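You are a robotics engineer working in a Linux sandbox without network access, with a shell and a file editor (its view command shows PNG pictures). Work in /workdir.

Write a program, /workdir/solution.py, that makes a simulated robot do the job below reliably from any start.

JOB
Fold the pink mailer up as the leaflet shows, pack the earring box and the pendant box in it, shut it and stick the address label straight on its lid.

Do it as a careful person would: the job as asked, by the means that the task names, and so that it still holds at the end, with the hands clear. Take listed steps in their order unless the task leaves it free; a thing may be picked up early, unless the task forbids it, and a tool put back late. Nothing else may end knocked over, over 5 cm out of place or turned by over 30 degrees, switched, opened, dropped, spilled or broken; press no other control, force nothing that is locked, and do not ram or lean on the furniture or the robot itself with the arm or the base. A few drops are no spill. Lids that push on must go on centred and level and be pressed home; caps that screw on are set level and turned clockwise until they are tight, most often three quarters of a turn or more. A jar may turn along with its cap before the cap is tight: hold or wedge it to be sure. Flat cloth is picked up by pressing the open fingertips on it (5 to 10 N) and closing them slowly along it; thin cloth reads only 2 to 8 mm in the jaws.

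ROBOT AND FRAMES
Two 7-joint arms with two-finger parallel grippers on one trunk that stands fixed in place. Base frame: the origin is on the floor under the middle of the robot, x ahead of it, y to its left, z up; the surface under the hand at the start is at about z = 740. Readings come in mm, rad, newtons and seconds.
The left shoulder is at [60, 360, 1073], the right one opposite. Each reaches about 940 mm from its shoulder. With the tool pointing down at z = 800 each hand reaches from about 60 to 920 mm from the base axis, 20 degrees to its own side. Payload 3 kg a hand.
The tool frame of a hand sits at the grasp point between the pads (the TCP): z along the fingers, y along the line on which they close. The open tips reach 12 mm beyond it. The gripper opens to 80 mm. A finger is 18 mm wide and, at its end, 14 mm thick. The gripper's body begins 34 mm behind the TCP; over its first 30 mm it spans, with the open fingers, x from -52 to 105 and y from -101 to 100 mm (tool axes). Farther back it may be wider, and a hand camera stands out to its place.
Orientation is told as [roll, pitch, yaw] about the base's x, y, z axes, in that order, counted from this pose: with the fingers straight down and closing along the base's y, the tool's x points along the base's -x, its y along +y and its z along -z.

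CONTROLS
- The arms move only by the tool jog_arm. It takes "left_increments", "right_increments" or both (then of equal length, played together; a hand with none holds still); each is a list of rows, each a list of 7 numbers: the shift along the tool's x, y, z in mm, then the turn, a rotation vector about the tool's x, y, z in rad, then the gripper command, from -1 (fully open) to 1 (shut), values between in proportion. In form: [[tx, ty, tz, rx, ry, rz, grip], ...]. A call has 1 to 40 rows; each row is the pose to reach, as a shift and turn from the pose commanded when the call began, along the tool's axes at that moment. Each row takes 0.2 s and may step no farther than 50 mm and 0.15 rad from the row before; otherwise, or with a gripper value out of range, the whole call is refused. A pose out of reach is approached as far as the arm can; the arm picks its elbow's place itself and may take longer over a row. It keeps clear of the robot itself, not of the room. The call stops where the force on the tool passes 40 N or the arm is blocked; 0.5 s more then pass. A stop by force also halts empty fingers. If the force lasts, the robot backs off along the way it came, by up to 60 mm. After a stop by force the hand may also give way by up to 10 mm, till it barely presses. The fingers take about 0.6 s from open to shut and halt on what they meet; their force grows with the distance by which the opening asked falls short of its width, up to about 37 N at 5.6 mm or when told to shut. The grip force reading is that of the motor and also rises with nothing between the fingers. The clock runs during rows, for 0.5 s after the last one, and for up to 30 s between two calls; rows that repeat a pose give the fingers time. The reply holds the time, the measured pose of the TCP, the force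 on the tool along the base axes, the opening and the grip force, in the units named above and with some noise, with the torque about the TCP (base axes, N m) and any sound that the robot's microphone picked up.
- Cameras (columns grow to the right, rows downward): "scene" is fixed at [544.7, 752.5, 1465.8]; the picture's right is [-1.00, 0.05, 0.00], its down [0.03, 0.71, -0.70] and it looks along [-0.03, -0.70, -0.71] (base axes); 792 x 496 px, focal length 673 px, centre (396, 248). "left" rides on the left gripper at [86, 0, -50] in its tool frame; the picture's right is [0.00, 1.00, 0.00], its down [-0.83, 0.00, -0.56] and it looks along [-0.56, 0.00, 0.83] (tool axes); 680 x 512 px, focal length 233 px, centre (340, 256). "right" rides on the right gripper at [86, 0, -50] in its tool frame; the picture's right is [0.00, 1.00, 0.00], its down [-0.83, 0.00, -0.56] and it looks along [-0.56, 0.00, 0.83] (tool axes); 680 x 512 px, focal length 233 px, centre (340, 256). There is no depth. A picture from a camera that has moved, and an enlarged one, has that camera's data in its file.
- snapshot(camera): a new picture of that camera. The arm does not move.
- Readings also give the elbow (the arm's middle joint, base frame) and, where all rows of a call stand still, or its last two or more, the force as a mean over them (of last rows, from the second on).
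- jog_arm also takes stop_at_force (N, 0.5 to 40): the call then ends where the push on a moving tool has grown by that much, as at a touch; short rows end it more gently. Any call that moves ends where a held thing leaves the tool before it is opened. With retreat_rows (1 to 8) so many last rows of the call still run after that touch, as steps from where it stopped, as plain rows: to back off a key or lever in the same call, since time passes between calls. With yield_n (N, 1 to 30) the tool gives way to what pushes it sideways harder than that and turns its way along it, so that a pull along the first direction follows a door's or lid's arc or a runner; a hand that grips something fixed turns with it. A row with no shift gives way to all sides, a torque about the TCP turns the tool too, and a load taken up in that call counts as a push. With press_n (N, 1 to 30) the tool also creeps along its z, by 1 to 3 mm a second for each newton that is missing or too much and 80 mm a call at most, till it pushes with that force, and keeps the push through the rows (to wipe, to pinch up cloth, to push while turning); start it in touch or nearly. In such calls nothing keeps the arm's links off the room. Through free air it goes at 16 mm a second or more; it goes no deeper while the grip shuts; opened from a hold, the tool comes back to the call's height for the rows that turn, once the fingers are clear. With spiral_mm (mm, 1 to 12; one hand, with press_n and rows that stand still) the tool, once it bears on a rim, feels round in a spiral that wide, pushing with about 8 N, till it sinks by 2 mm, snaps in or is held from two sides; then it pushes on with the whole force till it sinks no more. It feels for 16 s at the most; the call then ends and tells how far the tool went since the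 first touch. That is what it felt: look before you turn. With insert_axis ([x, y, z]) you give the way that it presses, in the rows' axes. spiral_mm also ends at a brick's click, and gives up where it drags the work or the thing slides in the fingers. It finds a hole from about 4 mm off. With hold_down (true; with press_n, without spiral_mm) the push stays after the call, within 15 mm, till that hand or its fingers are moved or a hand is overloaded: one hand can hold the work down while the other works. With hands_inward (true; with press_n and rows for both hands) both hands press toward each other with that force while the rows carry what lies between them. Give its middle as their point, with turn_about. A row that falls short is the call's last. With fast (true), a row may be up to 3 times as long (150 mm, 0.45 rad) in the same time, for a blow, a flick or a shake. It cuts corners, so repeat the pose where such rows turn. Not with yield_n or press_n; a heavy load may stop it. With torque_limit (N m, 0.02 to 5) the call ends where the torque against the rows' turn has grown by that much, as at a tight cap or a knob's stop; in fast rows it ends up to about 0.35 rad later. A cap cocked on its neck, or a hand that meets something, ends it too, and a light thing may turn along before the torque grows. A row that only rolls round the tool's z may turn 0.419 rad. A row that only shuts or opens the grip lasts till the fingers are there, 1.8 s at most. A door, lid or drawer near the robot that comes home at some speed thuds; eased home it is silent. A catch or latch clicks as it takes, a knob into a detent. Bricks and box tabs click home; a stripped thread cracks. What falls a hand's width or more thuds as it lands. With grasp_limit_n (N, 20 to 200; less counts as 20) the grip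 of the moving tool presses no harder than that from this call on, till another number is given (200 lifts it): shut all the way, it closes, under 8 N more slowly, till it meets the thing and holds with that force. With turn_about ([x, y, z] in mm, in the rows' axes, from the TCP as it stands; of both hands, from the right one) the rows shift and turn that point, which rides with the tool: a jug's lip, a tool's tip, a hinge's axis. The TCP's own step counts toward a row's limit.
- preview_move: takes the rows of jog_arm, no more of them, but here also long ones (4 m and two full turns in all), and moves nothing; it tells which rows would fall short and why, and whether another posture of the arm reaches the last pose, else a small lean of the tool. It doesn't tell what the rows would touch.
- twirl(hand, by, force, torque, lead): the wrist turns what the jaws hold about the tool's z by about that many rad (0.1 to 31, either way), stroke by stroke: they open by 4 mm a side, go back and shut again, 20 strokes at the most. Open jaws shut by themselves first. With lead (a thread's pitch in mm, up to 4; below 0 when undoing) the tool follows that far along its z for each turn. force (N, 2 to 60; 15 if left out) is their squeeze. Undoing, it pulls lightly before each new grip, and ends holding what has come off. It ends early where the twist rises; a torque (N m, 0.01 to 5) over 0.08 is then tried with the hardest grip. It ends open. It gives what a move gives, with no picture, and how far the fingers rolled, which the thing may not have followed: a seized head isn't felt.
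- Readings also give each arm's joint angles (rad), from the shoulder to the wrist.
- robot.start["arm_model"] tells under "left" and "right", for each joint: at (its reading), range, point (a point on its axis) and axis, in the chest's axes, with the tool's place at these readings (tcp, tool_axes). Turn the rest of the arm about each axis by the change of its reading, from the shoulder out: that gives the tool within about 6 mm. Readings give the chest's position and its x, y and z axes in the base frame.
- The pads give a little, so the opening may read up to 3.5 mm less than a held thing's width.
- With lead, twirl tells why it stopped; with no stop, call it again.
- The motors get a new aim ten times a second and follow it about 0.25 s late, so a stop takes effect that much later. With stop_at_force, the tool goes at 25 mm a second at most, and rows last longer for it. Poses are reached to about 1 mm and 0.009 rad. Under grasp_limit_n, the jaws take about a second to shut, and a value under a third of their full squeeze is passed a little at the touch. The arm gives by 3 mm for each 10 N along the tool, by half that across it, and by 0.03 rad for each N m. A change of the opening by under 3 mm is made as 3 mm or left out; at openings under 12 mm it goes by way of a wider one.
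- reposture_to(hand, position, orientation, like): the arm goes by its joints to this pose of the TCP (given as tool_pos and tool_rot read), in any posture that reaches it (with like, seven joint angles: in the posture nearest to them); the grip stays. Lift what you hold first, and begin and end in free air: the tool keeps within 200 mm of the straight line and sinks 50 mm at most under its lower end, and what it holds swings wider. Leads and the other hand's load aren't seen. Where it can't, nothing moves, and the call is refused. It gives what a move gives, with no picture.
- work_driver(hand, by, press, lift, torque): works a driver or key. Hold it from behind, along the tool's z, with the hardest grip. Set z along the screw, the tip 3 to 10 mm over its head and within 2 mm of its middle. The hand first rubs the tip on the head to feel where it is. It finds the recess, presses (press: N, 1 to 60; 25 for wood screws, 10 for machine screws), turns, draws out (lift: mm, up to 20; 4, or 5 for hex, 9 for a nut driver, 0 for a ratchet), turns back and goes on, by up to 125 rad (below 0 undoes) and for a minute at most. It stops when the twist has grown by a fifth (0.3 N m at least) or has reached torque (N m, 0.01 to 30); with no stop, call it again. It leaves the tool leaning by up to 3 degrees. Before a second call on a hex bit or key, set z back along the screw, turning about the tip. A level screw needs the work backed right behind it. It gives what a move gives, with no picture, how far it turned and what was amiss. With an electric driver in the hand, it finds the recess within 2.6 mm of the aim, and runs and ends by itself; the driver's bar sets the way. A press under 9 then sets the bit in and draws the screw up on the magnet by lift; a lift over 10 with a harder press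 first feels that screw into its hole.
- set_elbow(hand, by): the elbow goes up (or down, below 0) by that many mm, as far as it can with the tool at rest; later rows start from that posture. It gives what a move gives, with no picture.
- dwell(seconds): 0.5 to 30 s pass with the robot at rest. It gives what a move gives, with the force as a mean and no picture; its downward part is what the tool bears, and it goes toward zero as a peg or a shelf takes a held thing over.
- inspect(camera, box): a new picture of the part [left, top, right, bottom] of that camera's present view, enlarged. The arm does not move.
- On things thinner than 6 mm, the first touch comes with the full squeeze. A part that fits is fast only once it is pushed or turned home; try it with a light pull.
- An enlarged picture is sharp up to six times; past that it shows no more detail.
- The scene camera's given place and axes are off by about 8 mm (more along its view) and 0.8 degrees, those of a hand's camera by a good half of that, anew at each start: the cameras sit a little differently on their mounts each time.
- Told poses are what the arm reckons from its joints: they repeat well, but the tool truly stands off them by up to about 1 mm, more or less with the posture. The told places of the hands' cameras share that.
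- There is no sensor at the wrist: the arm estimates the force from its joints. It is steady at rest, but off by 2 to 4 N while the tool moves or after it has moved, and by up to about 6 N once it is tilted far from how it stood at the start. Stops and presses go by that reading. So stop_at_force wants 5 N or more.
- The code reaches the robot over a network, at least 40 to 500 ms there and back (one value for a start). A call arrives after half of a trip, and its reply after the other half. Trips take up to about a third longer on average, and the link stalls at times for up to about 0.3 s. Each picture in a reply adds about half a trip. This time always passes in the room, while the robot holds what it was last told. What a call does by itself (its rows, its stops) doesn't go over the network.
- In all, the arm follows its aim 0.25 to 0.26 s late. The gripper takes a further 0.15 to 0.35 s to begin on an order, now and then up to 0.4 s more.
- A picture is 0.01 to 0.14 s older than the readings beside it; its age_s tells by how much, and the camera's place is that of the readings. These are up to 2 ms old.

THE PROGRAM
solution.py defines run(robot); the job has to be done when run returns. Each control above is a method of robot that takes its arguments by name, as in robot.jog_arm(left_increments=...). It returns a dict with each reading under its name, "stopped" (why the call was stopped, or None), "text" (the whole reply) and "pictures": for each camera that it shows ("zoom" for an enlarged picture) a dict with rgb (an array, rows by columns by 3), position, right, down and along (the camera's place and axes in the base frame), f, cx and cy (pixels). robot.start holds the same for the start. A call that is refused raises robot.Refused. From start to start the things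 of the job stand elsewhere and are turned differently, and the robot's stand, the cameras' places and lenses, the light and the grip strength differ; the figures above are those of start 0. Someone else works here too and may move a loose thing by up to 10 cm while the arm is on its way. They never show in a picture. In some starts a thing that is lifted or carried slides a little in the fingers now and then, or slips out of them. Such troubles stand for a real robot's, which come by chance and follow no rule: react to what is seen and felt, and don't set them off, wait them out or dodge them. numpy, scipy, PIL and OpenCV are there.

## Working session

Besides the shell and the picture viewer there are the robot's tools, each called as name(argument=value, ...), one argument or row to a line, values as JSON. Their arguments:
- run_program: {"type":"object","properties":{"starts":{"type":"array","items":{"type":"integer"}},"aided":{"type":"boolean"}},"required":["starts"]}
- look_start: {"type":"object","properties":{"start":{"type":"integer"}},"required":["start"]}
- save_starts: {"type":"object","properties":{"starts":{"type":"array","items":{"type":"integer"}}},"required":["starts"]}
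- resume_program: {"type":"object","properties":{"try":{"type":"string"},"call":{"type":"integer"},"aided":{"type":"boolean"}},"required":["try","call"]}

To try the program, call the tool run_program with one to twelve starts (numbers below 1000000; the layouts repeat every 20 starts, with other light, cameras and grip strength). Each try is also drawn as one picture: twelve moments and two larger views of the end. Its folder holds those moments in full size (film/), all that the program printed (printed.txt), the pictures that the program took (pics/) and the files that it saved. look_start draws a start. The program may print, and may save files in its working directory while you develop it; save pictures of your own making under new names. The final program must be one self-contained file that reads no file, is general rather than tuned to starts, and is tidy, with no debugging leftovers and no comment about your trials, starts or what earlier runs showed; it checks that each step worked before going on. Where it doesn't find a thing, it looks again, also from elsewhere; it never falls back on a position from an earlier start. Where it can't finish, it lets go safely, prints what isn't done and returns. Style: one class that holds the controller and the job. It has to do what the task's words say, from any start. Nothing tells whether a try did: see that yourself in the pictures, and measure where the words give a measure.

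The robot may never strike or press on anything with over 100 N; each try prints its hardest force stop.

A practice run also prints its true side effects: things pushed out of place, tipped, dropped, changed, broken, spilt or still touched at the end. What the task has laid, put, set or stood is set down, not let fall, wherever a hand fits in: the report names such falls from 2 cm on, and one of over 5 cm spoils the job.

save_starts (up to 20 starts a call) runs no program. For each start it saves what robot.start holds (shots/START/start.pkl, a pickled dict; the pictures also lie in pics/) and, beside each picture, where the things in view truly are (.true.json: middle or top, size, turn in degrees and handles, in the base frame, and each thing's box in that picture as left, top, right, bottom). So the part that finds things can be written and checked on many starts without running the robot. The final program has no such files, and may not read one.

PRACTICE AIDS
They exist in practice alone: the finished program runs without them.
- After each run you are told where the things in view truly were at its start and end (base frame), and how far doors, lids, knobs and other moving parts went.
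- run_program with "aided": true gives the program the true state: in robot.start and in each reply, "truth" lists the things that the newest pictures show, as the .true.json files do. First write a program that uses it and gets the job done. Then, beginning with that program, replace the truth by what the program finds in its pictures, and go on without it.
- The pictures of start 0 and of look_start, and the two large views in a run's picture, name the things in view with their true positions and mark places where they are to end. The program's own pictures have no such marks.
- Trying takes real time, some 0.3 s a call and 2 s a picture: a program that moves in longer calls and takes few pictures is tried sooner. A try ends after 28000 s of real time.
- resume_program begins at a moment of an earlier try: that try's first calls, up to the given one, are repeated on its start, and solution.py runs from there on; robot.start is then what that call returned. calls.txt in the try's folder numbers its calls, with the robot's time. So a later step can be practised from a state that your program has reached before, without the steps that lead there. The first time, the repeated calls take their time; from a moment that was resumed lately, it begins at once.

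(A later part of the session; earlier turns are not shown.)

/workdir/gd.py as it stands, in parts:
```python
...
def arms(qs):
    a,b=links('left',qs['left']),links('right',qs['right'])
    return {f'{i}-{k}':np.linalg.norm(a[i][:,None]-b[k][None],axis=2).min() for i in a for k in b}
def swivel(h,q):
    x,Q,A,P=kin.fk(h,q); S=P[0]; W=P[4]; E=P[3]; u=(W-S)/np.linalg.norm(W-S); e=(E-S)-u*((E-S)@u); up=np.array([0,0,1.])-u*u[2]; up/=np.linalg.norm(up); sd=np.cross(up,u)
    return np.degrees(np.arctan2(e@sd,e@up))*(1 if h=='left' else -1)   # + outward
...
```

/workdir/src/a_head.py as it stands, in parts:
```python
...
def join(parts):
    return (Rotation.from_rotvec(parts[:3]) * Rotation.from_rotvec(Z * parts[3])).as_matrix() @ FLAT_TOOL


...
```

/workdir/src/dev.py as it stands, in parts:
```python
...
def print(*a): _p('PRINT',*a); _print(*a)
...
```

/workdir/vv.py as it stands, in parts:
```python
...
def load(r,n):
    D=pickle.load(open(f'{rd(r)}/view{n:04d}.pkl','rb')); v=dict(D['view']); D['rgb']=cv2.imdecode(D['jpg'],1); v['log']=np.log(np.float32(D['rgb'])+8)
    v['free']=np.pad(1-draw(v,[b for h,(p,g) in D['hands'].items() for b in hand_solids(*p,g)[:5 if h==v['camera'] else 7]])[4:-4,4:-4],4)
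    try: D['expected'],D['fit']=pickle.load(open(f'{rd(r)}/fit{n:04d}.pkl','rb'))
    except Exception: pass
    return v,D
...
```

run_program(
  starts=[418,439,440,461,482,252],
  aided=true,
)

```text
start 418: the program ran to its end; ended at 901 s after 487 calls; force stops 0; side effects: none; picture: runs/087_start418/film.png
truly, at the start (base frame, mm): pink mailer middle [510.0, 23.0, 741.0], turned -113.0 degrees; earring box middle [505.0, 337.0, 760.0], turned -97.0 degrees; pink mailer inside top [513.0, 21.0, 743.0], turned -113.0 degrees; pendant box middle [614.0, 324.0, 760.0], turned -97.0 degrees; address label middle [516.0, -332.0, 815.0], turned -77.0 degrees; pink mailer right lid wing middle [627.0, -130.0, 741.0], turned to 0.0 degrees (shut 90.0, open 0.0); pink mailer tuck flap middle [736.0, -74.0, 741.0], turned to -0.0 degrees (shut 90.0, open 0.0); pink mailer lid middle [664.0, -43.0, 741.0], turned to -0.0 degrees (shut 90.0, open 0.0); pink mailer right back ear middle [545.0, -105.0, 741.0], turned to 0.0 degrees (shut 90.0, open 0.0); label feeder middle [558.0, -322.0, 777.0], turned -77.0 degrees; pink mailer back wall middle [588.0, -11.0, 741.0], turned to -0.0 degrees (shut 90.0, open 0.0); order board middle [564.0, 330.0, 745.0], turned -97.0 degrees; pink mailer left lid wing middle [701.0, 44.0, 741.0], turned to 0.0 degrees (shut 90.0, open 0.0); pink mailer right outer wall middle [465.0, -82.0, 741.0], turned to -0.0 degrees (shut 90.0, open 0.0); pink mailer right wall top middle [452.0, -113.0, 741.0], turned to 0.0 degrees (shut 90.0, open 0.0); pink mailer left inner wall middle [581.0, 189.0, 741.0], turned to 0.0 degrees (shut 90.0, open 0.0)
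truly, at the end (base frame, mm): pink mailer middle [521.0, 24.0, 741.0], turned -88.0 degrees; address label middle [519.0, 2.0, 802.0], turned -88.0 degrees; label feeder middle [558.0, -322.0, 777.0], turned -77.0 degrees; order board middle [564.0, 330.0, 745.0], turned -97.0 degrees; pink mailer left wall top middle [518.0, 104.0, 803.0], turned to 87.5 degrees (shut 90.0, open 0.0); pink mailer left outer wall middle [518.0, 107.0, 772.0], turned to 89.5 degrees (shut 90.0, open 0.0); pink mailer left inner wall middle [518.0, 100.0, 773.0], turned to 91.8 degrees (shut 90.0, open 0.0); pink mailer left lid wing middle [520.0, 94.0, 778.0], turned to 94.0 degrees (shut 90.0, open 0.0); pink mailer right wall top middle [524.0, -56.0, 803.0], turned to 89.2 degrees (shut 90.0, open 0.0); pink mailer right outer wall middle [524.0, -60.0, 772.0], turned to 89.5 degrees (shut 90.0, open 0.0); pink mailer right inner wall middle [524.0, -52.0, 773.0], turned to 90.1 degrees (shut 90.0, open 0.0); pink mailer right lid wing middle [525.0, -48.0, 778.0], turned to 91.1 degrees (shut 90.0, open 0.0); pink mailer lid middle [522.0, 24.0, 800.0], turned to 91.5 degrees (shut 90.0, open 0.0); pink mailer front wall middle [467.0, 22.0, 772.0], turned to 89.4 degrees (shut 90.0, open 0.0); pink mailer tuck flap middle [470.0, 22.0, 771.0], turned to 88.1 degrees (shut 90.0, open 0.0); pink mailer back wall middle [575.0, 26.0, 772.0], turned to 91.0 degrees (shut 90.0, open 0.0)
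truly, parts that move: pink mailer right lid wing turns from 90 (shut) to 0 (open) degrees: 0 at the start, 0 to 155 on the way, 91.1 at the end; pink mailer tuck flap turns from 90 (shut) to 0 (open) degrees: -0 at the start, -0 to 115.3 on the way, 88.1 at the end; pink mailer lid turns from 90 (shut) to 0 (open) degrees: -0 at the start, -1.8 to 91.5 on the way, 91.5 at the end; pink mailer right back ear turns from 90 (shut) to 0 (open) degrees: 0 at the start, 0 to 144.5 on the way, 89.5 at the end; pink mailer back wall turns from 90 (shut) to 0 (open) degrees: -0 at the start, -0.1 to 91.3 on the way, 91 at the end; pink mailer left lid wing turns from 90 (shut) to 0 (open) degrees: 0 at the start, -0.4 to 159.7 on the way, 94 at the end; pink mailer right outer wall turns from 90 (shut) to 0 (open) degrees: -0 at the start, -0 to 90.4 on the way, 89.5 at the end; pink mailer right wall top turns from 90 (shut) to 0 (open) degrees: 0 at the start, -0.2 to 99.3 on the way, 89.2 at the end
The mailer is folded, packed, shut and labelled.

start 439: the program ran to its end; ended at 927 s after 487 calls; force stops 1, the hardest at 40 N; side effects: none; picture: runs/087_start439/film.png
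truly, at the start (base frame, mm): pink mailer middle [487.0, 14.0, 741.0], turned -93.0 degrees; earring box middle [492.0, 302.0, 760.0], turned -78.0 degrees; pink mailer inside top [491.0, 14.0, 743.0], turned -93.0 degrees; pendant box middle [600.0, 326.0, 760.0], turned -78.0 degrees; address label middle [512.0, -291.0, 815.0], turned -103.0 degrees; order board middle [551.0, 315.0, 745.0], turned -78.0 degrees; label feeder middle [554.0, -300.0, 777.0], turned -103.0 degrees; pink mailer left inner wall middle [498.0, 195.0, 741.0], turned to 0.0 degrees (shut 90.0, open 0.0); pink mailer right inner wall middle [477.0, -167.0, 741.0], turned to 0.0 degrees (shut 90.0, open 0.0); pink mailer right wall top middle [479.0, -134.0, 741.0], turned to 0.0 degrees (shut 90.0, open 0.0); pink mailer left wall top middle [496.0, 162.0, 741.0], turned to 0.0 degrees (shut 90.0, open 0.0); pink mailer right back ear middle [564.0, -95.0, 741.0], turned to 0.0 degrees (shut 90.0, open 0.0); pink mailer right outer wall middle [481.0, -100.0, 741.0], turned to -0.0 degrees (shut 90.0, open 0.0); pink mailer left outer wall middle [494.0, 128.0, 741.0], turned to -0.0 degrees (shut 90.0, open 0.0); pink mailer left back ear middle [577.0, 112.0, 741.0], turned to 0.0 degrees (shut 90.0, open 0.0); pink mailer right lid wing middle [649.0, -90.0, 741.0], turned to 0.0 degrees (shut 90.0, open 0.0)
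truly, at the end (base frame, mm): address label middle [521.0, 11.0, 802.0], turned -89.0 degrees; label feeder middle [554.0, -300.0, 777.0], turned -103.0 degrees; order board middle [551.0, 315.0, 745.0], turned -78.0 degrees; pink mailer left wall top middle [524.0, 112.0, 802.0], turned to 92.8 degrees (shut 90.0, open 0.0); pink mailer left outer wall middle [524.0, 116.0, 772.0], turned to 89.6 degrees (shut 90.0, open 0.0); pink mailer left inner wall middle [524.0, 108.0, 772.0], turned to 86.5 degrees (shut 90.0, open 0.0); pink mailer left lid wing middle [525.0, 102.0, 778.0], turned to 94.5 degrees (shut 90.0, open 0.0); pink mailer right wall top middle [524.0, -48.0, 803.0], turned to 90.0 degrees (shut 90.0, open 0.0); pink mailer lid middle [524.0, 32.0, 800.0], turned to 91.5 degrees (shut 90.0, open 0.0); pink mailer right outer wall middle [524.0, -52.0, 772.0], turned to 89.5 degrees (shut 90.0, open 0.0); pink mailer right inner wall middle [524.0, -44.0, 773.0], turned to 89.3 degrees (shut 90.0, open 0.0); pink mailer right lid wing middle [525.0, -40.0, 778.0], turned to 91.1 degrees (shut 90.0, open 0.0); pink mailer front wall middle [469.0, 32.0, 772.0], turned to 89.4 degrees (shut 90.0, open 0.0); pink mailer tuck flap middle [472.0, 32.0, 771.0], turned to 88.1 degrees (shut 90.0, open 0.0); pink mailer back wall middle [577.0, 32.0, 772.0], turned to 91.0 degrees (shut 90.0, open 0.0); black jar lid middle [660.0, 590.0, 747.0], turned 90.0 degrees
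truly, parts that move: pink mailer left inner wall turns from 90 (shut) to 0 (open) degrees: 0 at the start, 0 to 101.2 on the way, 86.5 at the end; pink mailer right inner wall turns from 90 (shut) to 0 (open) degrees: 0 at the start, 0 to 106.7 on the way, 89.3 at the end; pink mailer right wall top turns from 90 (shut) to 0 (open) degrees: 0 at the start, -0.2 to 99.4 on the way, 90 at the end; pink mailer left wall top turns from 90 (shut) to 0 (open) degrees: 0 at the start, -0.1 to 98.2 on the way, 92.8 at the end; pink mailer right back ear turns from 90 (shut) to 0 (open) degrees: 0 at the start, 0 to 147 on the way, 89.5 at the end; pink mailer right outer wall turns from 90 (shut) to 0 (open) degrees: -0 at the start, -0 to 90.4 on the way, 89.5 at the end; pink mailer left outer wall turns from 90 (shut) to 0 (open) degrees: -0 at the start, -0 to 90.4 on the way, 89.6 at the end; pink mailer left back ear turns from 90 (shut) to 0 (open) degrees: 0 at the start, 0 to 150.7 on the way, 89.5 at the end
The mailer is folded, packed, shut and labelled.

start 440: the program ran to its end; ended at 1042 s after 576 calls; force stops 0; side effects: none; picture: runs/087_start440/film.png
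truly, at the start (base frame, mm): pink mailer middle [499.0, -15.0, 741.0], turned -111.0 degrees; earring box middle [484.0, 326.0, 760.0], turned -101.0 degrees; pink mailer inside top [503.0, -16.0, 743.0], turned -111.0 degrees; pendant box middle [592.0, 306.0, 760.0], turned -101.0 degrees; address label middle [504.0, -295.0, 815.0], turned -115.0 degrees; pink mailer right wall top middle [447.0, -153.0, 741.0], turned to 0.0 degrees (shut 90.0, open 0.0); pink mailer right inner wall middle [436.0, -185.0, 741.0], turned to 0.0 degrees (shut 90.0, open 0.0); label feeder middle [543.0, -313.0, 777.0], turned -115.0 degrees; pink mailer right outer wall middle [459.0, -122.0, 741.0], turned to -0.0 degrees (shut 90.0, open 0.0); pink mailer right back ear middle [541.0, -141.0, 741.0], turned to 0.0 degrees (shut 90.0, open 0.0); pink mailer right front ear middle [385.0, -83.0, 741.0], turned to -0.0 degrees (shut 90.0, open 0.0); pink mailer right lid wing middle [623.0, -162.0, 741.0], turned to 0.0 degrees (shut 90.0, open 0.0); pink mailer back wall middle [579.0, -45.0, 741.0], turned to -0.0 degrees (shut 90.0, open 0.0); order board middle [543.0, 315.0, 745.0], turned -101.0 degrees; pink mailer left inner wall middle [563.0, 155.0, 741.0], turned to 0.0 degrees (shut 90.0, open 0.0); pink mailer left wall top middle [551.0, 124.0, 741.0], turned to 0.0 degrees (shut 90.0, open 0.0)
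truly, at the end (base frame, mm): pink mailer middle [530.0, 36.0, 741.0], turned -91.0 degrees; earring box middle [533.0, 59.0, 752.0], turned -92.0 degrees; pink mailer inside top [534.0, 36.0, 743.0], turned -91.0 degrees; pendant box middle [527.0, 12.0, 752.0], turned -92.0 degrees; address label middle [504.0, -295.0, 815.0], turned -115.0 degrees; label feeder middle [543.0, -313.0, 777.0], turned -115.0 degrees; order board middle [543.0, 315.0, 745.0], turned -101.0 degrees; pink mailer left lid wing middle [586.0, 129.0, 855.0], turned to 0.0 degrees (shut 90.0, open 0.0); pink mailer left wall top middle [532.0, 116.0, 802.0], turned to 92.6 degrees (shut 90.0, open 0.0); pink mailer tuck flap middle [560.0, 36.0, 920.0], turned to 60.8 degrees (shut 90.0, open 0.0); pink mailer left outer wall middle [532.0, 120.0, 772.0], turned to 89.6 degrees (shut 90.0, open 0.0); pink mailer left inner wall middle [532.0, 113.0, 772.0], turned to 86.7 degrees (shut 90.0, open 0.0); pink mailer left back ear middle [562.0, 116.0, 770.0], turned to 89.5 degrees (shut 90.0, open 0.0); pink mailer right lid wing middle [559.0, -35.0, 855.0], turned to 93.6 degrees (shut 90.0, open 0.0); pink mailer lid middle [583.0, 35.0, 855.0], turned to -0.2 degrees (shut 90.0, open 0.0); pink mailer right wall top middle [528.0, -44.0, 803.0], turned to 89.2 degrees (shut 90.0, open 0.0)
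truly, parts that move: pink mailer right wall top turns from 90 (shut) to 0 (open) degrees: 0 at the start, -0.2 to 99.4 on the way, 89.2 at the end; pink mailer right inner wall turns from 90 (shut) to 0 (open) degrees: 0 at the start, 0 to 98 on the way, 90.1 at the end; pink mailer right outer wall turns from 90 (shut) to 0 (open) degrees: -0 at the start, -0 to 90.5 on the way, 89.5 at the end; pink mailer right back ear turns from 90 (shut) to 0 (open) degrees: 0 at the start, 0 to 145 on the way, 89.5 at the end; pink mailer right front ear turns from 90 (shut) to 0 (open) degrees: -0 at the start, -27.9 to 147.7 on the way, 89.5 at the end; pink mailer right lid wing turns from 90 (shut) to 0 (open) degrees: 0 at the start, 0 to 156.4 on the way, 93.6 at the end; pink mailer back wall turns from 90 (shut) to 0 (open) degrees: -0 at the start, -0 to 90.6 on the way, 90.3 at the end; pink mailer left inner wall turns from 90 (shut) to 0 (open) degrees: 0 at the start, 0 to 99.1 on the way, 86.7 at the end
Could not turn the right back ear in again: the right hand falls 15.0 mm short
Could not fold the tuck flap and the right lid wing: the right lid wing stands at 80 degrees
Could not fold the tuck flap and the right lid wing: the right lid wing stands at 83 degrees
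Could not fold the tuck flap and the right lid wing: the right lid wing stands at 77 degrees
Could not fold the tuck flap and the right lid wing: the right lid wing stands at 76 degrees
Not done: fold the tuck flap and the right lid wing; fold the left lid wing; shut the lid; stick the label on; press the label down

start 461: the program ran to its end; ended at 1000 s after 479 calls; force stops 0; side effects: none; picture: runs/087_start461/film.png
truly, at the start (base frame, mm): pink mailer middle [489.0, -33.0, 741.0], turned -53.0 degrees; earring box middle [480.0, 288.0, 760.0], turned -89.0 degrees; pink mailer inside top [492.0, -31.0, 743.0], turned -53.0 degrees; pendant box middle [590.0, 290.0, 760.0], turned -89.0 degrees; address label middle [519.0, -320.0, 815.0], turned -108.0 degrees; pink mailer right front ear middle [484.0, -166.0, 741.0], turned to -0.0 degrees (shut 90.0, open 0.0); pink mailer right outer wall middle [557.0, -125.0, 741.0], turned to -0.0 degrees (shut 90.0, open 0.0); pink mailer right wall top middle [577.0, -152.0, 741.0], turned to 0.0 degrees (shut 90.0, open 0.0); order board middle [540.0, 289.0, 745.0], turned -89.0 degrees; pink mailer right inner wall middle [597.0, -178.0, 741.0], turned to 0.0 degrees (shut 90.0, open 0.0); pink mailer front wall middle [421.0, -84.0, 741.0], turned to 0.0 degrees (shut 90.0, open 0.0); label feeder middle [560.0, -333.0, 777.0], turned -108.0 degrees; pink mailer right back ear middle [617.0, -67.0, 741.0], turned to 0.0 degrees (shut 90.0, open 0.0); pink mailer left lid wing middle [566.0, 143.0, 741.0], turned to 0.0 degrees (shut 90.0, open 0.0); pink mailer left back ear middle [493.0, 100.0, 741.0], turned to 0.0 degrees (shut 90.0, open 0.0); pink mailer back wall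 middle [556.0, 18.0, 741.0], turned to -0.0 degrees (shut 90.0, open 0.0)
truly, at the end (base frame, mm): address label middle [518.0, 13.0, 802.0], turned -90.0 degrees; label feeder middle [560.0, -333.0, 777.0], turned -108.0 degrees; order board middle [540.0, 289.0, 745.0], turned -89.0 degrees; pink mailer left wall top middle [521.0, 115.0, 803.0], turned to 86.9 degrees (shut 90.0, open 0.0); pink mailer left outer wall middle [521.0, 118.0, 772.0], turned to 89.6 degrees (shut 90.0, open 0.0); pink mailer left inner wall middle [521.0, 111.0, 773.0], turned to 92.4 degrees (shut 90.0, open 0.0); pink mailer right wall top middle [519.0, -46.0, 803.0], turned to 89.3 degrees (shut 90.0, open 0.0); pink mailer lid middle [520.0, 35.0, 800.0], turned to 91.5 degrees (shut 90.0, open 0.0); pink mailer right outer wall middle [519.0, -49.0, 772.0], turned to 89.5 degrees (shut 90.0, open 0.0); pink mailer right inner wall middle [519.0, -42.0, 773.0], turned to 90.1 degrees (shut 90.0, open 0.0); pink mailer right lid wing middle [520.0, -37.0, 778.0], turned to 91.8 degrees (shut 90.0, open 0.0); pink mailer front wall middle [466.0, 35.0, 772.0], turned to 89.4 degrees (shut 90.0, open 0.0); pink mailer back wall middle [573.0, 34.0, 772.0], turned to 91.0 degrees (shut 90.0, open 0.0); black jar lid middle [660.0, 590.0, 747.0], turned 90.0 degrees
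truly, parts that move: pink mailer right front ear turns from 90 (shut) to 0 (open) degrees: -0 at the start, -33.3 to 147.5 on the way, 89.5 at the end; pink mailer right outer wall turns from 90 (shut) to 0 (open) degrees: -0 at the start, -0 to 90.4 on the way, 89.5 at the end; pink mailer right wall top turns from 90 (shut) to 0 (open) degrees: 0 at the start, -0.2 to 99 on the way, 89.3 at the end; pink mailer right inner wall turns from 90 (shut) to 0 (open) degrees: 0 at the start, 0 to 100.7 on the way, 90.1 at the end; pink mailer front wall turns from 90 (shut) to 0 (open) degrees: 0 at the start, 0 to 148.3 on the way, 89.4 at the end; pink mailer right back ear turns from 90 (shut) to 0 (open) degrees: 0 at the start, 0 to 145.2 on the way, 89.5 at the end; pink mailer left lid wing turns from 90 (shut) to 0 (open) degrees: 0 at the start, -0.3 to 158.4 on the way, 92.6 at the end; pink mailer left back ear turns from 90 (shut) to 0 (open) degrees: 0 at the start, 0 to 151 on the way, 89.5 at the end
The mailer is folded, packed, shut and labelled.

start 482: the program ran to its end; ended at 1030 s after 539 calls; force stops 1, the hardest at 46 N; side effects: none; picture: runs/087_start482/film.png
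truly, at the start (base frame, mm): pink mailer middle [476.0, -40.0, 741.0], turned -73.0 degrees; earring box middle [490.0, 332.0, 760.0], turned -98.0 degrees; pink mailer inside top [480.0, -39.0, 743.0], turned -73.0 degrees; pendant box middle [599.0, 317.0, 760.0], turned -98.0 degrees; address label middle [546.0, -328.0, 815.0], turned -65.0 degrees; order board middle [549.0, 324.0, 745.0], turned -98.0 degrees; label feeder middle [585.0, -311.0, 777.0], turned -65.0 degrees; pink mailer right inner wall middle [530.0, -213.0, 741.0], turned to 0.0 degrees (shut 90.0, open 0.0); pink mailer right wall top middle [520.0, -181.0, 741.0], turned to 0.0 degrees (shut 90.0, open 0.0); pink mailer right outer wall middle [510.0, -149.0, 741.0], turned to -0.0 degrees (shut 90.0, open 0.0); pink mailer right back ear middle [586.0, -114.0, 741.0], turned to 0.0 degrees (shut 90.0, open 0.0); pink mailer right front ear middle [428.0, -164.0, 741.0], turned to -0.0 degrees (shut 90.0, open 0.0); pink mailer left lid wing middle [608.0, 101.0, 741.0], turned to 0.0 degrees (shut 90.0, open 0.0); pink mailer left back ear middle [524.0, 84.0, 741.0], turned to 0.0 degrees (shut 90.0, open 0.0); pink mailer left inner wall middle [422.0, 133.0, 741.0], turned to 0.0 degrees (shut 90.0, open 0.0); pink mailer right lid wing middle [664.0, -79.0, 741.0], turned to 0.0 degrees (shut 90.0, open 0.0)
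truly, at the end (base frame, mm): pink mailer middle [530.0, 36.0, 741.0], turned -91.0 degrees; earring box middle [529.0, 58.0, 752.0], turned -90.0 degrees; pink mailer inside top [534.0, 36.0, 743.0], turned -91.0 degrees; pendant box middle [527.0, 11.0, 752.0], turned -91.0 degrees; address label middle [546.0, -328.0, 815.0], turned -65.0 degrees; label feeder middle [585.0, -311.0, 777.0], turned -65.0 degrees; order board middle [549.0, 324.0, 745.0], turned -98.0 degrees; pink mailer left lid wing middle [586.0, 129.0, 855.0], turned to 0.0 degrees (shut 90.0, open 0.0); pink mailer left wall top middle [532.0, 116.0, 802.0], turned to 92.4 degrees (shut 90.0, open 0.0); pink mailer tuck flap middle [560.0, 35.0, 920.0], turned to 61.3 degrees (shut 90.0, open 0.0); pink mailer left outer wall middle [532.0, 119.0, 772.0], turned to 89.6 degrees (shut 90.0, open 0.0); pink mailer left inner wall middle [532.0, 112.0, 772.0], turned to 86.9 degrees (shut 90.0, open 0.0); pink mailer left back ear middle [562.0, 116.0, 770.0], turned to 89.5 degrees (shut 90.0, open 0.0); pink mailer right lid wing middle [561.0, -35.0, 855.0], turned to 94.5 degrees (shut 90.0, open 0.0); pink mailer lid middle [584.0, 35.0, 855.0], turned to -0.2 degrees (shut 90.0, open 0.0); pink mailer right wall top middle [529.0, -44.0, 803.0], turned to 88.4 degrees (shut 90.0, open 0.0)
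truly, parts that move: pink mailer right inner wall turns from 90 (shut) to 0 (open) degrees: 0 at the start, 0 to 105.5 on the way, 90.9 at the end; pink mailer right wall top turns from 90 (shut) to 0 (open) degrees: 0 at the start, -0.2 to 99.1 on the way, 88.4 at the end; pink mailer right outer wall turns from 90 (shut) to 0 (open) degrees: -0 at the start, -0 to 90.5 on the way, 89.5 at the end; pink mailer right back ear turns from 90 (shut) to 0 (open) degrees: 0 at the start, 0 to 148.3 on the way, 89.5 at the end; pink mailer right front ear turns from 90 (shut) to 0 (open) degrees: -0 at the start, -27.9 to 148.4 on the way, 89.5 at the end; pink mailer left lid wing turns from 90 (shut) to 0 (open) degrees: 0 at the start, -0.4 to 4.6 on the way, 0 at the end; pink mailer left back ear turns from 90 (shut) to 0 (open) degrees: 0 at the start, 0 to 150 on the way, 89.5 at the end; pink mailer left inner wall turns from 90 (shut) to 0 (open) degrees: 0 at the start, 0 to 105.8 on the way, 86.9 at the end
Could not fold the tuck flap and the right lid wing: the right lid wing stands at 79 degrees
Could not fold the tuck flap and the right lid wing: the right lid wing stands at 80 degrees
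Could not fold the tuck flap and the right lid wing: the right lid wing stands at 80 degrees
Could not fold the tuck flap and the right lid wing: the right lid wing stands at 79 degrees
Not done: fold the tuck flap and the right lid wing; fold the left lid wing; shut the lid; stick the label on; press the label down

start 252: the program ran to its end; ended at 1038 s after 516 calls; force stops 1, the hardest at 40 N; side effects: none; picture: runs/087_start252/film.png
truly, at the start (base frame, mm): pink mailer middle [473.0, -28.0, 741.0], turned -69.0 degrees; earring box middle [534.0, 352.0, 760.0], turned -114.0 degrees; pink mailer inside top [477.0, -26.0, 743.0], turned -69.0 degrees; pendant box middle [635.0, 307.0, 760.0], turned -114.0 degrees; address label middle [558.0, -312.0, 815.0], turned -65.0 degrees; label feeder middle [597.0, -294.0, 777.0], turned -65.0 degrees; pink mailer right back ear middle [588.0, -95.0, 741.0], turned to 0.0 degrees (shut 90.0, open 0.0); pink mailer right lid wing middle [663.0, -55.0, 741.0], turned to 0.0 degrees (shut 90.0, open 0.0); pink mailer right inner wall middle [538.0, -197.0, 741.0], turned to 0.0 degrees (shut 90.0, open 0.0); pink mailer right wall top middle [526.0, -166.0, 741.0], turned to 0.0 degrees (shut 90.0, open 0.0); pink mailer right outer wall middle [514.0, -134.0, 741.0], turned to -0.0 degrees (shut 90.0, open 0.0); order board middle [589.0, 327.0, 745.0], turned -114.0 degrees; pink mailer lid middle [629.0, 32.0, 741.0], turned to -0.0 degrees (shut 90.0, open 0.0); pink mailer back wall middle [552.0, 3.0, 741.0], turned to -0.0 degrees (shut 90.0, open 0.0); pink mailer tuck flap middle [703.0, 61.0, 741.0], turned to -0.0 degrees (shut 90.0, open 0.0); pink mailer right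 front ear middle [433.0, -155.0, 741.0], turned to -0.0 degrees (shut 90.0, open 0.0)
truly, at the end (base frame, mm): pink mailer middle [525.0, 31.0, 741.0], turned -89.0 degrees; address label middle [523.0, 10.0, 802.0], turned -88.0 degrees; label feeder middle [597.0, -294.0, 777.0], turned -65.0 degrees; order board middle [589.0, 327.0, 745.0], turned -114.0 degrees; pink mailer left wall top middle [523.0, 111.0, 803.0], turned to 87.9 degrees (shut 90.0, open 0.0); pink mailer left outer wall middle [523.0, 115.0, 772.0], turned to 89.5 degrees (shut 90.0, open 0.0); pink mailer left lid wing middle [524.0, 103.0, 778.0], turned to 91.6 degrees (shut 90.0, open 0.0); pink mailer left inner wall middle [523.0, 108.0, 773.0], turned to 91.4 degrees (shut 90.0, open 0.0); pink mailer right wall top middle [527.0, -49.0, 803.0], turned to 88.4 degrees (shut 90.0, open 0.0); pink mailer lid middle [525.0, 31.0, 800.0], turned to 91.5 degrees (shut 90.0, open 0.0); pink mailer right outer wall middle [527.0, -52.0, 772.0], turned to 89.5 degrees (shut 90.0, open 0.0); pink mailer right inner wall middle [526.0, -45.0, 773.0], turned to 90.9 degrees (shut 90.0, open 0.0); pink mailer right lid wing middle [527.0, -40.0, 778.0], turned to 91.1 degrees (shut 90.0, open 0.0); pink mailer front wall middle [470.0, 30.0, 772.0], turned to 89.4 degrees (shut 90.0, open 0.0); pink mailer back wall middle [578.0, 33.0, 772.0], turned to 91.0 degrees (shut 90.0, open 0.0)
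truly, parts that move: pink mailer right back ear turns from 90 (shut) to 0 (open) degrees: 0 at the start, 0 to 143.1 on the way, 89.5 at the end; pink mailer right lid wing turns from 90 (shut) to 0 (open) degrees: 0 at the start, 0 to 155.2 on the way, 91.1 at the end; pink mailer right inner wall turns from 90 (shut) to 0 (open) degrees: 0 at the start, 0 to 108 on the way, 90.9 at the end; pink mailer right wall top turns from 90 (shut) to 0 (open) degrees: 0 at the start, -0.1 to 98.9 on the way, 88.4 at the end; pink mailer right outer wall turns from 90 (shut) to 0 (open) degrees: -0 at the start, -0 to 90.4 on the way, 89.5 at the end; pink mailer lid turns from 90 (shut) to 0 (open) degrees: -0 at the start, -1.4 to 91.5 on the way, 91.5 at the end; pink mailer back wall turns from 90 (shut) to 0 (open) degrees: -0 at the start, -0 to 91.3 on the way, 91 at the end; pink mailer tuck flap turns from 90 (shut) to 0 (open) degrees: -0 at the start, -0 to 115.2 on the way, 88.1 at the end
The mailer is folded, packed, shut and labelled.
```

```bash
cd /workdir; for r in 84_3 84_5 84_6 84_7 86_210 86_231 86_252 86_273 86_294 86_315 86_336 86_357 87_418 87_439 87_440 87_461 87_482 87_252; do echo -n "$r "; ./lv $r 'L#.*(fold_wing|fold_left_wing|shut_lid)' 300 | grep -oE '(rlw|llw|tf)\*?=[-0-9]+±[0-9]+/[-0-9?]+' | tr '\n' ' '; echo; done; ./lv 87_440 'L#.*(fold_wing|recover|fold_tuck)' 200 | head -8; ./lv 87_440 'short|STOP' 260; ./lv 87_482 'STOP' 260;  ./lv 87_439 'STOP' 300; ./lv 87_252 'STOP' 300
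```

```text
84_3 tf=64±3/58 rlw*=100±3/92 tf*=54±12/58 rlw=99±2/92 llw*=94±4/95 rlw=100±3/92 tf*=51±2/54 rlw=102±2/92 tf=92±3/88 
84_5 tf=64±3/54 rlw*=97±3/90 tf*=54±12/54 rlw=95±2/90 llw*=99±2/96 rlw=95±3/90 tf*=52±1/52 llw=99±3/96 tf=92±3/88 llw=92±3/96 
84_6 tf=64±3/56 rlw*=97±4/92 tf*=60±12/56 rlw=98±2/92 llw*=93±4/95 rlw=99±3/92 tf*=51±12/56 rlw=97±2/92 tf=92±3/88 
84_7 tf=64±3/60 rlw*=100±3/92 tf*=57±12/60 rlw=98±2/92 llw*=98±3/94 rlw=98±3/92 tf*=55±1/55 llw=98±3/94 rlw=96±2/92 tf=92±3/88 
86_210 tf=64±3/56 rlw*=99±3/91 tf*=57±12/56 rlw=96±2/91 llw*=96±3/93 rlw=95±3/91 tf*=56±1/56 tf=92±3/88 
86_231 tf=64±3/58 rlw*=101±3/90 tf*=54±12/58 rlw=99±2/90 llw*=99±3/93 rlw=98±3/90 tf*=54±1/53 llw=99±3/93 rlw=96±2/90 tf=92±3/88 
86_252 tf=64±3/58 rlw*=86±4/92 tf*=60±12/58 rlw=87±3/92 llw*=99±2/94 rlw=88±3/92 tf*=58±1/58 llw=99±3/94 tf=93±3/88 
86_273 tf=64±3/60 rlw*=97±3/92 tf*=57±12/60 rlw=97±2/92 llw*=85±6/93 rlw=97±3/92 tf*=55±1/56 llw=85±3/93 rlw=96±2/92 tf=92±3/88 
86_294 tf=64±3/60 rlw*=96±4/92 tf*=61±12/60 rlw=95±2/92 llw*=99±2/94 rlw=95±3/92 tf*=58±1/59 llw=99±3/94 rlw=95±2/92 tf=93±3/88 
86_315 tf=64±3/58 rlw*=99±3/91 tf*=57±12/58 rlw=97±2/91 llw*=99±3/94 rlw=97±3/91 tf*=56±2/55 llw=99±3/94 rlw=96±2/91 tf=93±3/88 
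86_336 tf=64±3/58 rlw*=98±3/91 tf*=57±12/58 rlw=95±2/91 llw*=100±3/92 rlw=95±3/91 tf*=56±1/56 llw=99±3/92 tf=93±3/88 
86_357 tf=64±3/58 rlw*=98±3/93 tf*=57±12/58 rlw=98±2/93 llw*=101±2/92 rlw=99±3/93 tf*=55±1/55 llw=101±3/91 rlw=99±2/93 tf=93±3/88 
87_418 tf=64±3/58 rlw*=85±4/91 tf*=57±12/58 rlw=87±3/91 llw*=90±5/94 rlw=87±3/91 tf*=56±1/56 llw=89±3/94 tf=92±3/88 
87_439 tf=64±3/58 rlw*=97±3/91 tf*=57±12/58 rlw=97±2/91 llw*=100±2/95 rlw=98±3/91 tf*=55±1/55 llw=99±3/95 rlw=96±2/91 tf=93±3/88 
87_440 tf=64±3/55 rlw*=80±3/90 tf=64±3/57 rlw*=83±4/93 rlw*=77±3/94 rlw*=76±2/94 
87_461 tf=64±3/59 rlw*=101±2/92 tf*=61±12/59 rlw=97±2/92 llw*=96±3/93 rlw=95±3/92 tf*=60±1/59 tf=92±3/88 
87_482 tf=64±3/56 rlw*=79±3/91 tf=64±3/58 rlw*=80±2/93 rlw*=80±3/94 rlw*=79±2/94 
87_252 tf=64±3/58 rlw*=88±4/91 tf*=57±12/58 llw*=98±3/92 tf*=55±1/55 llw=98±3/92 tf=92±3/88 
 L#273 recover:638,recover:1425 r sh0.67 (458.9,80.1,-105.7)±0.2 err[-0.1 -0.9 -0.7] tilt0 lbe=83±1/90 rbe*=81±1/?
 L#273 recover:638,recover:1425 r sh0.67 (458.9,80.1,-105.7)±0.2 err[-0.1 -0.9 -0.7] tilt0 lbe=83±1/90 rbe*=81±1/?
 L#413 fold_tuck_and_wing:1252 l sh0.89 (519.9,34.2,-90.3)±0.2 err[0.9 -0.8 -0.3] tilt0 rwt=93±2/89
 L#430 fold_wing:1245,fold_tuck_and_wing:1264 r sh0.95 (522.1,35.1,-90.7)±0.3 err[1.1 -0.9 -0.7] tilt0 tf=64±3/55 liw=91±3/87 rlw*=80±3/90 rwt=93±3/89
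 L#451 recover:638,recover:1425 r sh0.87 (522.1,36.4,-90.3)±0.2 err[1.1 0.4 -0.3] tilt0 l*=-3±1/0 tf*=56±1/55 low=93±1/90 liw=91±3/87 rlw*=90±1/90 rwt=93±3/89
 L#451 recover:638,recover:1425 r sh0.86 (522.0,36.4,-90.3)±0.2 err[1. 0.4 -0.3] tilt0 l*=-3±1/0 tf*=56±1/55 low=94±1/90 liw=91±3/87 rlw*=90±1/90 rwt=93±3/89
 L#456 fold_tuck_and_wing:1252 l sh0.87 (522.5,35.0,-90.8)±0.2 err[1.5 -1. -0.8] tilt0 liw=91±3/87
 L#473 fold_wing:1245,fold_tuck_and_wing:1264 r sh0.96 (524.4,36.3,-91.2)±0.3 err[0.4 -0.7 -0.2] tilt0 tf=64±3/57 liw=91±3/87 rlw*=83±4/93 rwt=94±3/89
 m#251 refold_back_ear:1143 r[140.1 15.6 39.1] e[0. 0. 0.] a0.0 F[2 0 -1] g80.0 oF[0 1 7] q3:0.42 right hand out of reach, approached as far as the arm can: row 1 (row 1: the arm would meet the other arm; short by 15.0 mm and 0.0 rad)
PRINT Could not turn the right back ear in again: the right hand falls 15.0 mm short
 STOP 316 jog_arm stopped in row 1 (right hand): the held thing left the tool; the commanded pose is now the measured one | follow:1439,go:752,squeeze_wall:1055,lock_right_wall:1161
 STOP 318 jog_arm stopped in row 6 (right hand): the held thing left the tool; the commanded pose is now the measured one | follow:1439,squeeze_wall:1056,lock_right_wall:1161,attempt:624
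 STOP 224 jog_arm stopped in row 5 (left hand): the held thing left the tool; the commanded pose is now the measured one | follow:1439,squeeze_wall:1056,lock_left_wall:1110,attempt:624
 STOP 280 jog_arm stopped in row 9 (right hand): the held thing left the tool; the commanded pose is now the measured one | follow:1439,roll_wall:1031,lock_right_wall:1157,attempt:624
 STOP 283 jog_arm stopped in row 6 (right hand): the held thing left the tool; the commanded pose is now the measured one | follow:1439,squeeze_wall:1056,lock_right_wall:1161,attempt:624
 STOP 286 jog_arm stopped in row 6 (right hand): the force on the tool passed its limit at 46 N (the readings are from after the stop); the commanded pose is now the measured one | follow:1439,go:752,press:769,squeeze_wall:1058
 STOP 120 dwell stopped (left hand): the force on the tool passed its limit at 40 N (the readings are from after the stop); the commanded pose is now the measured one | attempt:624,attempt:1430,run:612,run:1467
 STOP 216 jog_arm stopped in row 2 (left hand): the held thing left the tool; the commanded pose is now the measured one | follow:1439,go:752,squeeze_wall:1055,lock_left_wall:1110
 STOP 222 jog_arm stopped in row 6 (left hand): the held thing left the tool; the commanded pose is now the measured one | follow:1439,squeeze_wall:1056,lock_left_wall:1110,attempt:624
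 STOP 291 jog_arm stopped in row 6 (right hand): the force on the tool passed its limit at 40 N (the readings are from after the stop); the commanded pose is now the measured one | follow:1439,go:752,press:769,squeeze_wall:1058
 STOP 298 jog_arm stopped in row 10 (right hand): the held thing left the tool; the commanded pose is now the measured one | follow:1439,go:752,squeeze_wall:1055,lock_right_wall:1161
 STOP 300 jog_arm stopped in row 4 (right hand): the held thing left the tool; the commanded pose is now the measured one | follow:1439,squeeze_wall:1056,lock_right_wall:1161,attempt:624
```

```bash
cd /workdir && cat gd.py | head -50; ./lv 87_440 'm#2(3[5-9]|4|5[01])' 190 | cut -c1-150
```

```text
import pickle,numpy as np,kin,sys
np.set_printoptions(precision=2,suppress=True,linewidth=200)
def links(h,q):
    x,Q,A,P=kin.fk(h,q); z=Q[:,2]; top=P[6]-z*((P[6]-P[5])@z)
    f=lambda a,b:a+(b-a)*np.linspace(0,1,12)[:,None]
    ax=A[4]*np.sign(A[4]@(P[4]-P[3]))
    return dict(fore=f(P[4]-ax*384,P[4]),j7=f(top,top+z*107))
def arms(qs):
    a,b=links('left',qs['left']),links('right',qs['right'])
    return {f'{i}-{k}':np.linalg.norm(a[i][:,None]-b[k][None],axis=2).min() for i in a for k in b}
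def swivel(h,q):
    x,Q,A,P=kin.fk(h,q); S=P[0]; W=P[4]; E=P[3]; u=(W-S)/np.linalg.norm(W-S); e=(E-S)-u*((E-S)@u); up=np.array([0,0,1.])-u*u[2]; up/=np.linalg.norm(up); sd=np.cross(up,u)
    return np.degrees(np.arctan2(e@sd,e@up))*(1 if h=='left' else -1)   # + outward
def report(r,lim=205):
    T=pickle.load(open(f'runs/{r}/track.pkl','rb')); q={}; out={}
    for i,x in enumerate(T):
        q[x[1]]=np.array(x[7])
        if len(q)==2:
            d=arms(q); k=min(d,key=d.get)
            if d[k]<out.get(x[0],(1e9,))[0]: out[x[0]]=(d[k],k,swivel('left',q['left']),swivel('right',q['right']))
    print(r,' | '.join(f'{s}:{v[0]:.0f} {v[1]} L{v[2]:.0f} R{v[3]:.0f}' for s,v in out.items() if v[0]<lim))
if __name__=='__main__':
    for r in sys.argv[1:]: report(r,999)
 m#235 hold_left_wall:1119,carry:1127,refold_back_ear:1136 l[-79.7 -38. 100. ] e[0.7 -0.3 -0.2] a0.1 F[-1 1 0] g30.4 oF[2 -1 -2] q4:0.55 
 m#236 hold_left_wall:1120,carry:1127,refold_back_ear:1136 l[-79.7 -46. 68. ] e[0.2 -0.3 -0.2] a0.0 F[0 0 -1] g30.4 oF[2 -1 -2] q4:0.57 
 m#237 hold_left_wall:1121,carry:1127,refold_back_ear:1136 l[-79.7 -38. 38. ] e[0.5 -0.4 -0.1] a0.0 F[0 3 0] g30.4 oF[2 -1 -2] q4:0.62 
 m#238 pinch:762,hold_left_wall:1122,carry:1127,refold_back_ear:1136 l[-79.7 -38. 38. ] e[0.6 -0.4 0. ] a0.0 F[0 3 0] g9.4 oF[2 -1 -2] q4:0.62 
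 m#239 hold_left_wall:1123,carry:1127,refold_back_ear:1136 l[-79.7 -38. 35.5] e[0.7 -0.4 2.4] a0.1 F[0 1 7] g9.4 oF[2 -1 -2] q4:0.63 
 m#240 haul:800,carry:1130,refold_back_ear:1136 l[-153.1 -40.5 38. ] e[0.3 -0.4 -0.1] a0.0 F[1 3 -2] g9.4 oF[2 -1 -2] q4:0.50 
 m#241 carry:1131,refold_back_ear:1136 l[-79.7 -38. 35.5] e[0.9 -0.2 2.1] a0.2 F[-1 1 6] g9.4 oF[2 0 -2] q4:0.50 
 m#242 refold_back_ear:1137 r[190. -20. 150.] e[-0. -0.6 -0.5] a0.2 F[0 1 -1] g80.0 oF[-2 3 5] q4:0.39 
 m#245 refold_back_ear:1141 r[179.9 25.8 39.5] e[0.1 -0.6 -0.5] a0.2 F[1 1 1] g80.0 oF[1 0 10] q4:0.41 
 m#246 refold_back_ear:1142 r[159.9 25.8 39.5] e[-0.3 -0.2 -0.4] a0.2 F[2 0 0] g80.0 oF[1 1 8] q3:0.41 
 m#251 refold_back_ear:1143 r[140.1 15.6 39.1] e[0. 0. 0.] a0.0 F[2 0 -1] g80.0 oF[0 1 7] q3:0.42 right hand out of reach, approached as far as the ar
```

```bash
cd /workdir && cat ps.py | head -70; cat > /tmp/k.py <<'E'
import pickle,numpy as np,gd,glob
for r in sorted(glob.glob('runs/08[467]_*')):
    T=pickle.load(open(r+'/track.pkl','rb')); q={}; o=[]
    for x in T:
        q[x[1]]=np.array(x[7])
        if x[0]==10 and x[1]=='right' and len(x[3])>6 and not o: o=[q['left'],q['right'],gd.swivel('left',q['left']),gd.swivel('right',q['right']),min(gd.arms(q).items(),key=lambda a:a[1])]
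    print(r[5:],o[0],o[1],'L%.0f R%.0f'%tuple(o[2:4]),o[4][0],round(o[4][1]))
E
./k
```

```text
import pickle,numpy as np,kin,gd,glob
exec(open('src/a_head.py').read())
np.set_printoptions(precision=2,suppress=True,linewidth=200)
def path(h,a,poses):
    tip,axes=a; out=[]
    for t,R,*g in poses:
        R=axes if R is None else R; b,c=split(h,axes),split(h,R); n=int(max(np.linalg.norm(t-tip)/20,np.linalg.norm(c-b)/.12))+1
        out+=[(tip+(t-tip)*k,join(b+(c-b)*k)) for k in np.arange(1,n+1)/n]; tip,axes=t,R
    return out
def tracks(spec):
    T=[]
    for r,st in spec: T+=[x for x in pickle.load(open(f'runs/{r}/track.pkl','rb')) if x[0] in st]
    return T
PARK={'left':(vec(480,330,1000),FLAT_TOOL),'right':(vec(480,-330,1000),FLAT_TOOL)}
def parkq(h,sw):
    t,R=PARK[h]; best=None
    for q3 in np.linspace(-1.5,1.5,61):
        q=vec(*kin.AM[h]['at']); q[0]-=q3; q[2]+=q3
        q,e,m=kin.ik(h,t-12*R[:,2],R,q,20,0); d=abs(gd.swivel(h,q)-sw)
        if best is None or d<best[0]: best=d,q
    return best[1]
def sim(T,q,aim=None,actual=False):
    q=dict(q); aim=dict(aim or PARK); out={}
    for x in T:
        h=x[1]; o=out.setdefault(x[0],{})
        for t,R in path(h,aim[h],x[3])[::1]:
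            q[h],e,m=kin.ik(h,t-12*R[:,2],R,q[h],2,0); aim[h]=t,R
            d=gd.arms(q); d['m'+h[0]]=round(m.min()*100)+(m.argmin()+1)/10
            for k in d: o[k]=min(o.get(k,1e9),d[k])
        if actual: q[h]=np.array(x[7])
    return out
def show(out):
    print('  '.join(f"{s}:{o['j7-fore']:.0f}/{o['fore-j7']:.0f}/{o['fore-fore']:.0f}/{o['j7-j7']:.0f} m{o.get('ml',99):.1f},{o.get('mr',99):.1f}" for s,o in out.items()))
084_start3 [ 0.84  0.37 -0.46  2.7  -0.63 -0.18  0.8 ] [-1.59 -0.59  2.45  2.42  0.24  0.13  1.  ] L-10 R-22 j7-j7 181
084_start5 [ 0.86  0.37 -0.48  2.7  -0.64 -0.19  0.81] [-1.58 -0.6   2.45  2.41  0.31  0.15  0.95] L-10 R-22 j7-j7 181
084_start6 [ 0.85  0.38 -0.51  2.67 -0.84 -0.18  0.98] [-1.63 -0.57  2.48  2.42  0.14  0.12  1.08] L-11 R-20 j7-j7 182
084_start7 [ 0.83  0.36 -0.46  2.7  -0.63 -0.18  0.79] [-1.59 -0.59  2.46  2.42  0.29  0.13  0.96] L-9 R-21 j7-j7 182
086_start210 [ 0.85  0.37 -0.48  2.69 -0.67 -0.18  0.83] [-1.58 -0.6   2.45  2.42  0.3   0.13  0.96] L-10 R-22 j7-j7 183
086_start231 [ 0.85  0.37 -0.48  2.69 -0.69 -0.18  0.85] [-1.59 -0.6   2.46  2.4   0.33  0.13  0.92] L-10 R-22 j7-j7 182
086_start252 [ 0.85  0.37 -0.5   2.68 -0.75 -0.18  0.9 ] [-1.61 -0.58  2.47  2.42  0.19  0.13  1.04] L-10 R-21 j7-j7 181
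086_start273 [ 0.84  0.37 -0.47  2.69 -0.66 -0.18  0.82] [-1.58 -0.6   2.45  2.42  0.31  0.12  0.94] L-10 R-22 j7-j7 184
086_start294 [ 0.85  0.38 -0.5   2.68 -0.79 -0.18  0.94] [-1.58 -0.6   2.45  2.41  0.29  0.14  0.97] L-11 R-22 j7-j7 181
086_start315 [ 0.83  0.36 -0.45  2.7  -0.62 -0.18  0.78] [-1.6  -0.59  2.46  2.42  0.24  0.13  1.01] L-9 R-21 j7-j7 182
086_start336 [ 0.83  0.36 -0.43  2.71 -0.5  -0.17  0.69] [ 0.78  0.44 -0.09  2.33 -1.    0.28  1.91] L-9 R-2 j7-j7 183
086_start357 [ 0.84  0.37 -0.49  2.68 -0.78 -0.18  0.92] [-1.59 -0.59  2.46  2.42  0.24  0.14  1.  ] L-10 R-21 j7-j7 181
087_start252 [ 0.84  0.37 -0.48  2.68 -0.73 -0.18  0.89] [-1.57 -0.61  2.44  2.4   0.33  0.14  0.93] L-10 R-22 j7-j7 179
087_start418 [ 0.84  0.37 -0.48  2.68 -0.76 -0.18  0.91] [-1.6  -0.59  2.46  2.42  0.25  0.13  0.99] L-10 R-21 j7-j7 182
087_start439 [ 0.83  0.37 -0.47  2.69 -0.72 -0.18  0.87] [-1.61 -0.59  2.46  2.42  0.21  0.12  1.03] L-10 R-21 j7-j7 181
087_start440 [-1.51 -0.6   2.28  2.54  1.67  0.27 -1.  ] [-1.61 -0.53  2.44  2.54  0.15  0.04  1.05] L-26 R-20 fore-fore 150
087_start461 [ 0.84  0.38 -0.49  2.68 -0.78 -0.18  0.92] [-1.59 -0.59  2.46  2.42  0.24  0.13  1.  ] L-10 R-21 j7-j7 181
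087_start482 [ 0.86  0.38 -0.52  2.67 -0.82 -0.18  0.97] [ 0.77  0.44 -0.09  2.33 -1.02  0.3   1.94] L-11 R-2 j7-j7 182
```

```bash
cd /workdir && cat > /tmp/k.py <<'E'
import pickle,numpy as np,gd,glob,re
RG=np.array([[-2.86,2.86],[-1.73,1.73],[-2.86,2.86],[0.1,3.04],[-2.86,2.86],[-0.576,3.12],[-3.65,2.08]])
for r in ['087_start440','087_start482','086_start336','087_start418','087_start461']:
    T=pickle.load(open('runs/'+r+'/track.pkl','rb')); q={}; o={}
    for x in T:
        q[x[1]]=np.array(x[7]); m=np.minimum(q[x[1]]-RG[:,0],RG[:,1]-q[x[1]])
        d=o.setdefault(x[0],{}); d[x[1]]=min(d.get(x[1],(9,0)),(m.min(),m.argmin()+1))
        d['f'+x[1]]='F' if abs(q[x[1]][2])>1.4 else ''
        if len(q)==2: d['d']=min(d.get('d',(999,'')),min((v,k) for k,v in gd.arms(q).items()))
    print(r[4:],' | '.join(f"{s}:"+','.join(f"{d['f'+h]}{d[h][0]:.2f}q{d[h][1]}"[0:].replace('0.','.') if h in d else '-' for h in('left','right'))+(f" {d['d'][0]:.0f}{d['d'][1].replace('fore','f').replace('j7','j').replace('-','')}" if d['d'][0]<215 else '') for s,d in o.items() if s>0))
E
./k
```

```text
start440 1:.39q4,- | 2:.21q4,.60q4 170jj | 3:.98q4,.25q4 | 4:.50q4,.55q4 152jj | 5:.22q4,.91q2 | 6:.39q4,.61q4 147jj | 7:F.19q4,.57q4 196jj | 8:.32q4,.27q6 | 9:F.32q4,.08q6 | 10:.30q4,.02q7 150ff | 11:.39q6,.31q4 163jj | 12:.45q4,.16q4 | 13:.38q4,- | 14:.37q4,- | 15:.41q4,.47q4 215jj
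start482 1:-,.47q4 | 2:.22q4,.59q4 170jj | 3:.99q4,.26q4 | 4:.51q4,.53q4 153jj | 5:.23q4,.91q2 | 6:.41q4,.61q4 146jj | 7:.22q4,.56q4 197jj | 8:.30q4,.28q6 | 9:.30q4,.09q6 | 10:.37q4,.00q7 182jj | 11:.37q4,.32q4 165jj | 12:.45q4,.17q4 | 13:.38q4,- | 14:.38q4,- | 15:.41q4,.48q4
start336 1:-,.45q4 | 2:.23q4,.48q4 167jj | 3:1.01q2,.25q4 | 4:.54q4,.54q4 150jj | 5:.24q4,.90q2 | 6:.44q4,.48q4 145jj | 7:.25q4,.57q4 198jj | 8:.33q4,.33q6 | 9:.32q4,.11q6 | 10:.33q4,.02q7 183jj | 11:.32q4,.32q4 163jj | 12:.45q4,.18q4 | 13:.38q4,- | 14:.38q4,- | 15:.40q4,.49q4 | 16:.55q4,F.41q6 182jj | 17:.48q4,F.39q3 | 18:.95q7,.48q4 178ff | 19:.47q4,-
start418 1:.39q4,- | 2:.22q4,.59q4 168jj | 3:1.01q4,.24q4 | 4:.53q4,.54q4 149jj | 5:.23q4,.90q2 | 6:.42q4,.61q4 146jj | 7:.23q4,.56q4 198jj | 8:.31q4,.29q6 | 9:.31q4,.07q6 | 10:.36q4,.34q4 182jj | 11:.36q4,.35q4 164jj | 12:.45q4,.20q4 | 13:.38q4,- | 14:.37q4,- | 15:.40q4,.48q4 | 16:.53q4,F.33q6 184jj | 17:.48q4,.43q3 | 18:.95q2,.31q4 176ff | 19:.48q4,-
start461 1:-,.45q4 | 2:.22q4,.61q4 170jj | 3:1.01q4,.27q4 | 4:.52q4,.55q4 150jj | 5:.23q4,.90q2 | 6:.42q4,.62q4 147jj | 7:.23q4,.58q4 198jj | 8:.31q4,.31q6 | 9:.31q4,.07q6 | 10:.36q4,.34q4 181jj | 11:.36q4,.35q4 165jj | 12:.45q4,.19q4 | 13:.38q4,- | 14:.37q4,- | 15:.41q4,.48q4 | 16:.56q4,F.40q6 181jj | 17:.48q4,F.38q3 | 18:.93q7,.47q4 174ff | 19:.48q4,-
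```

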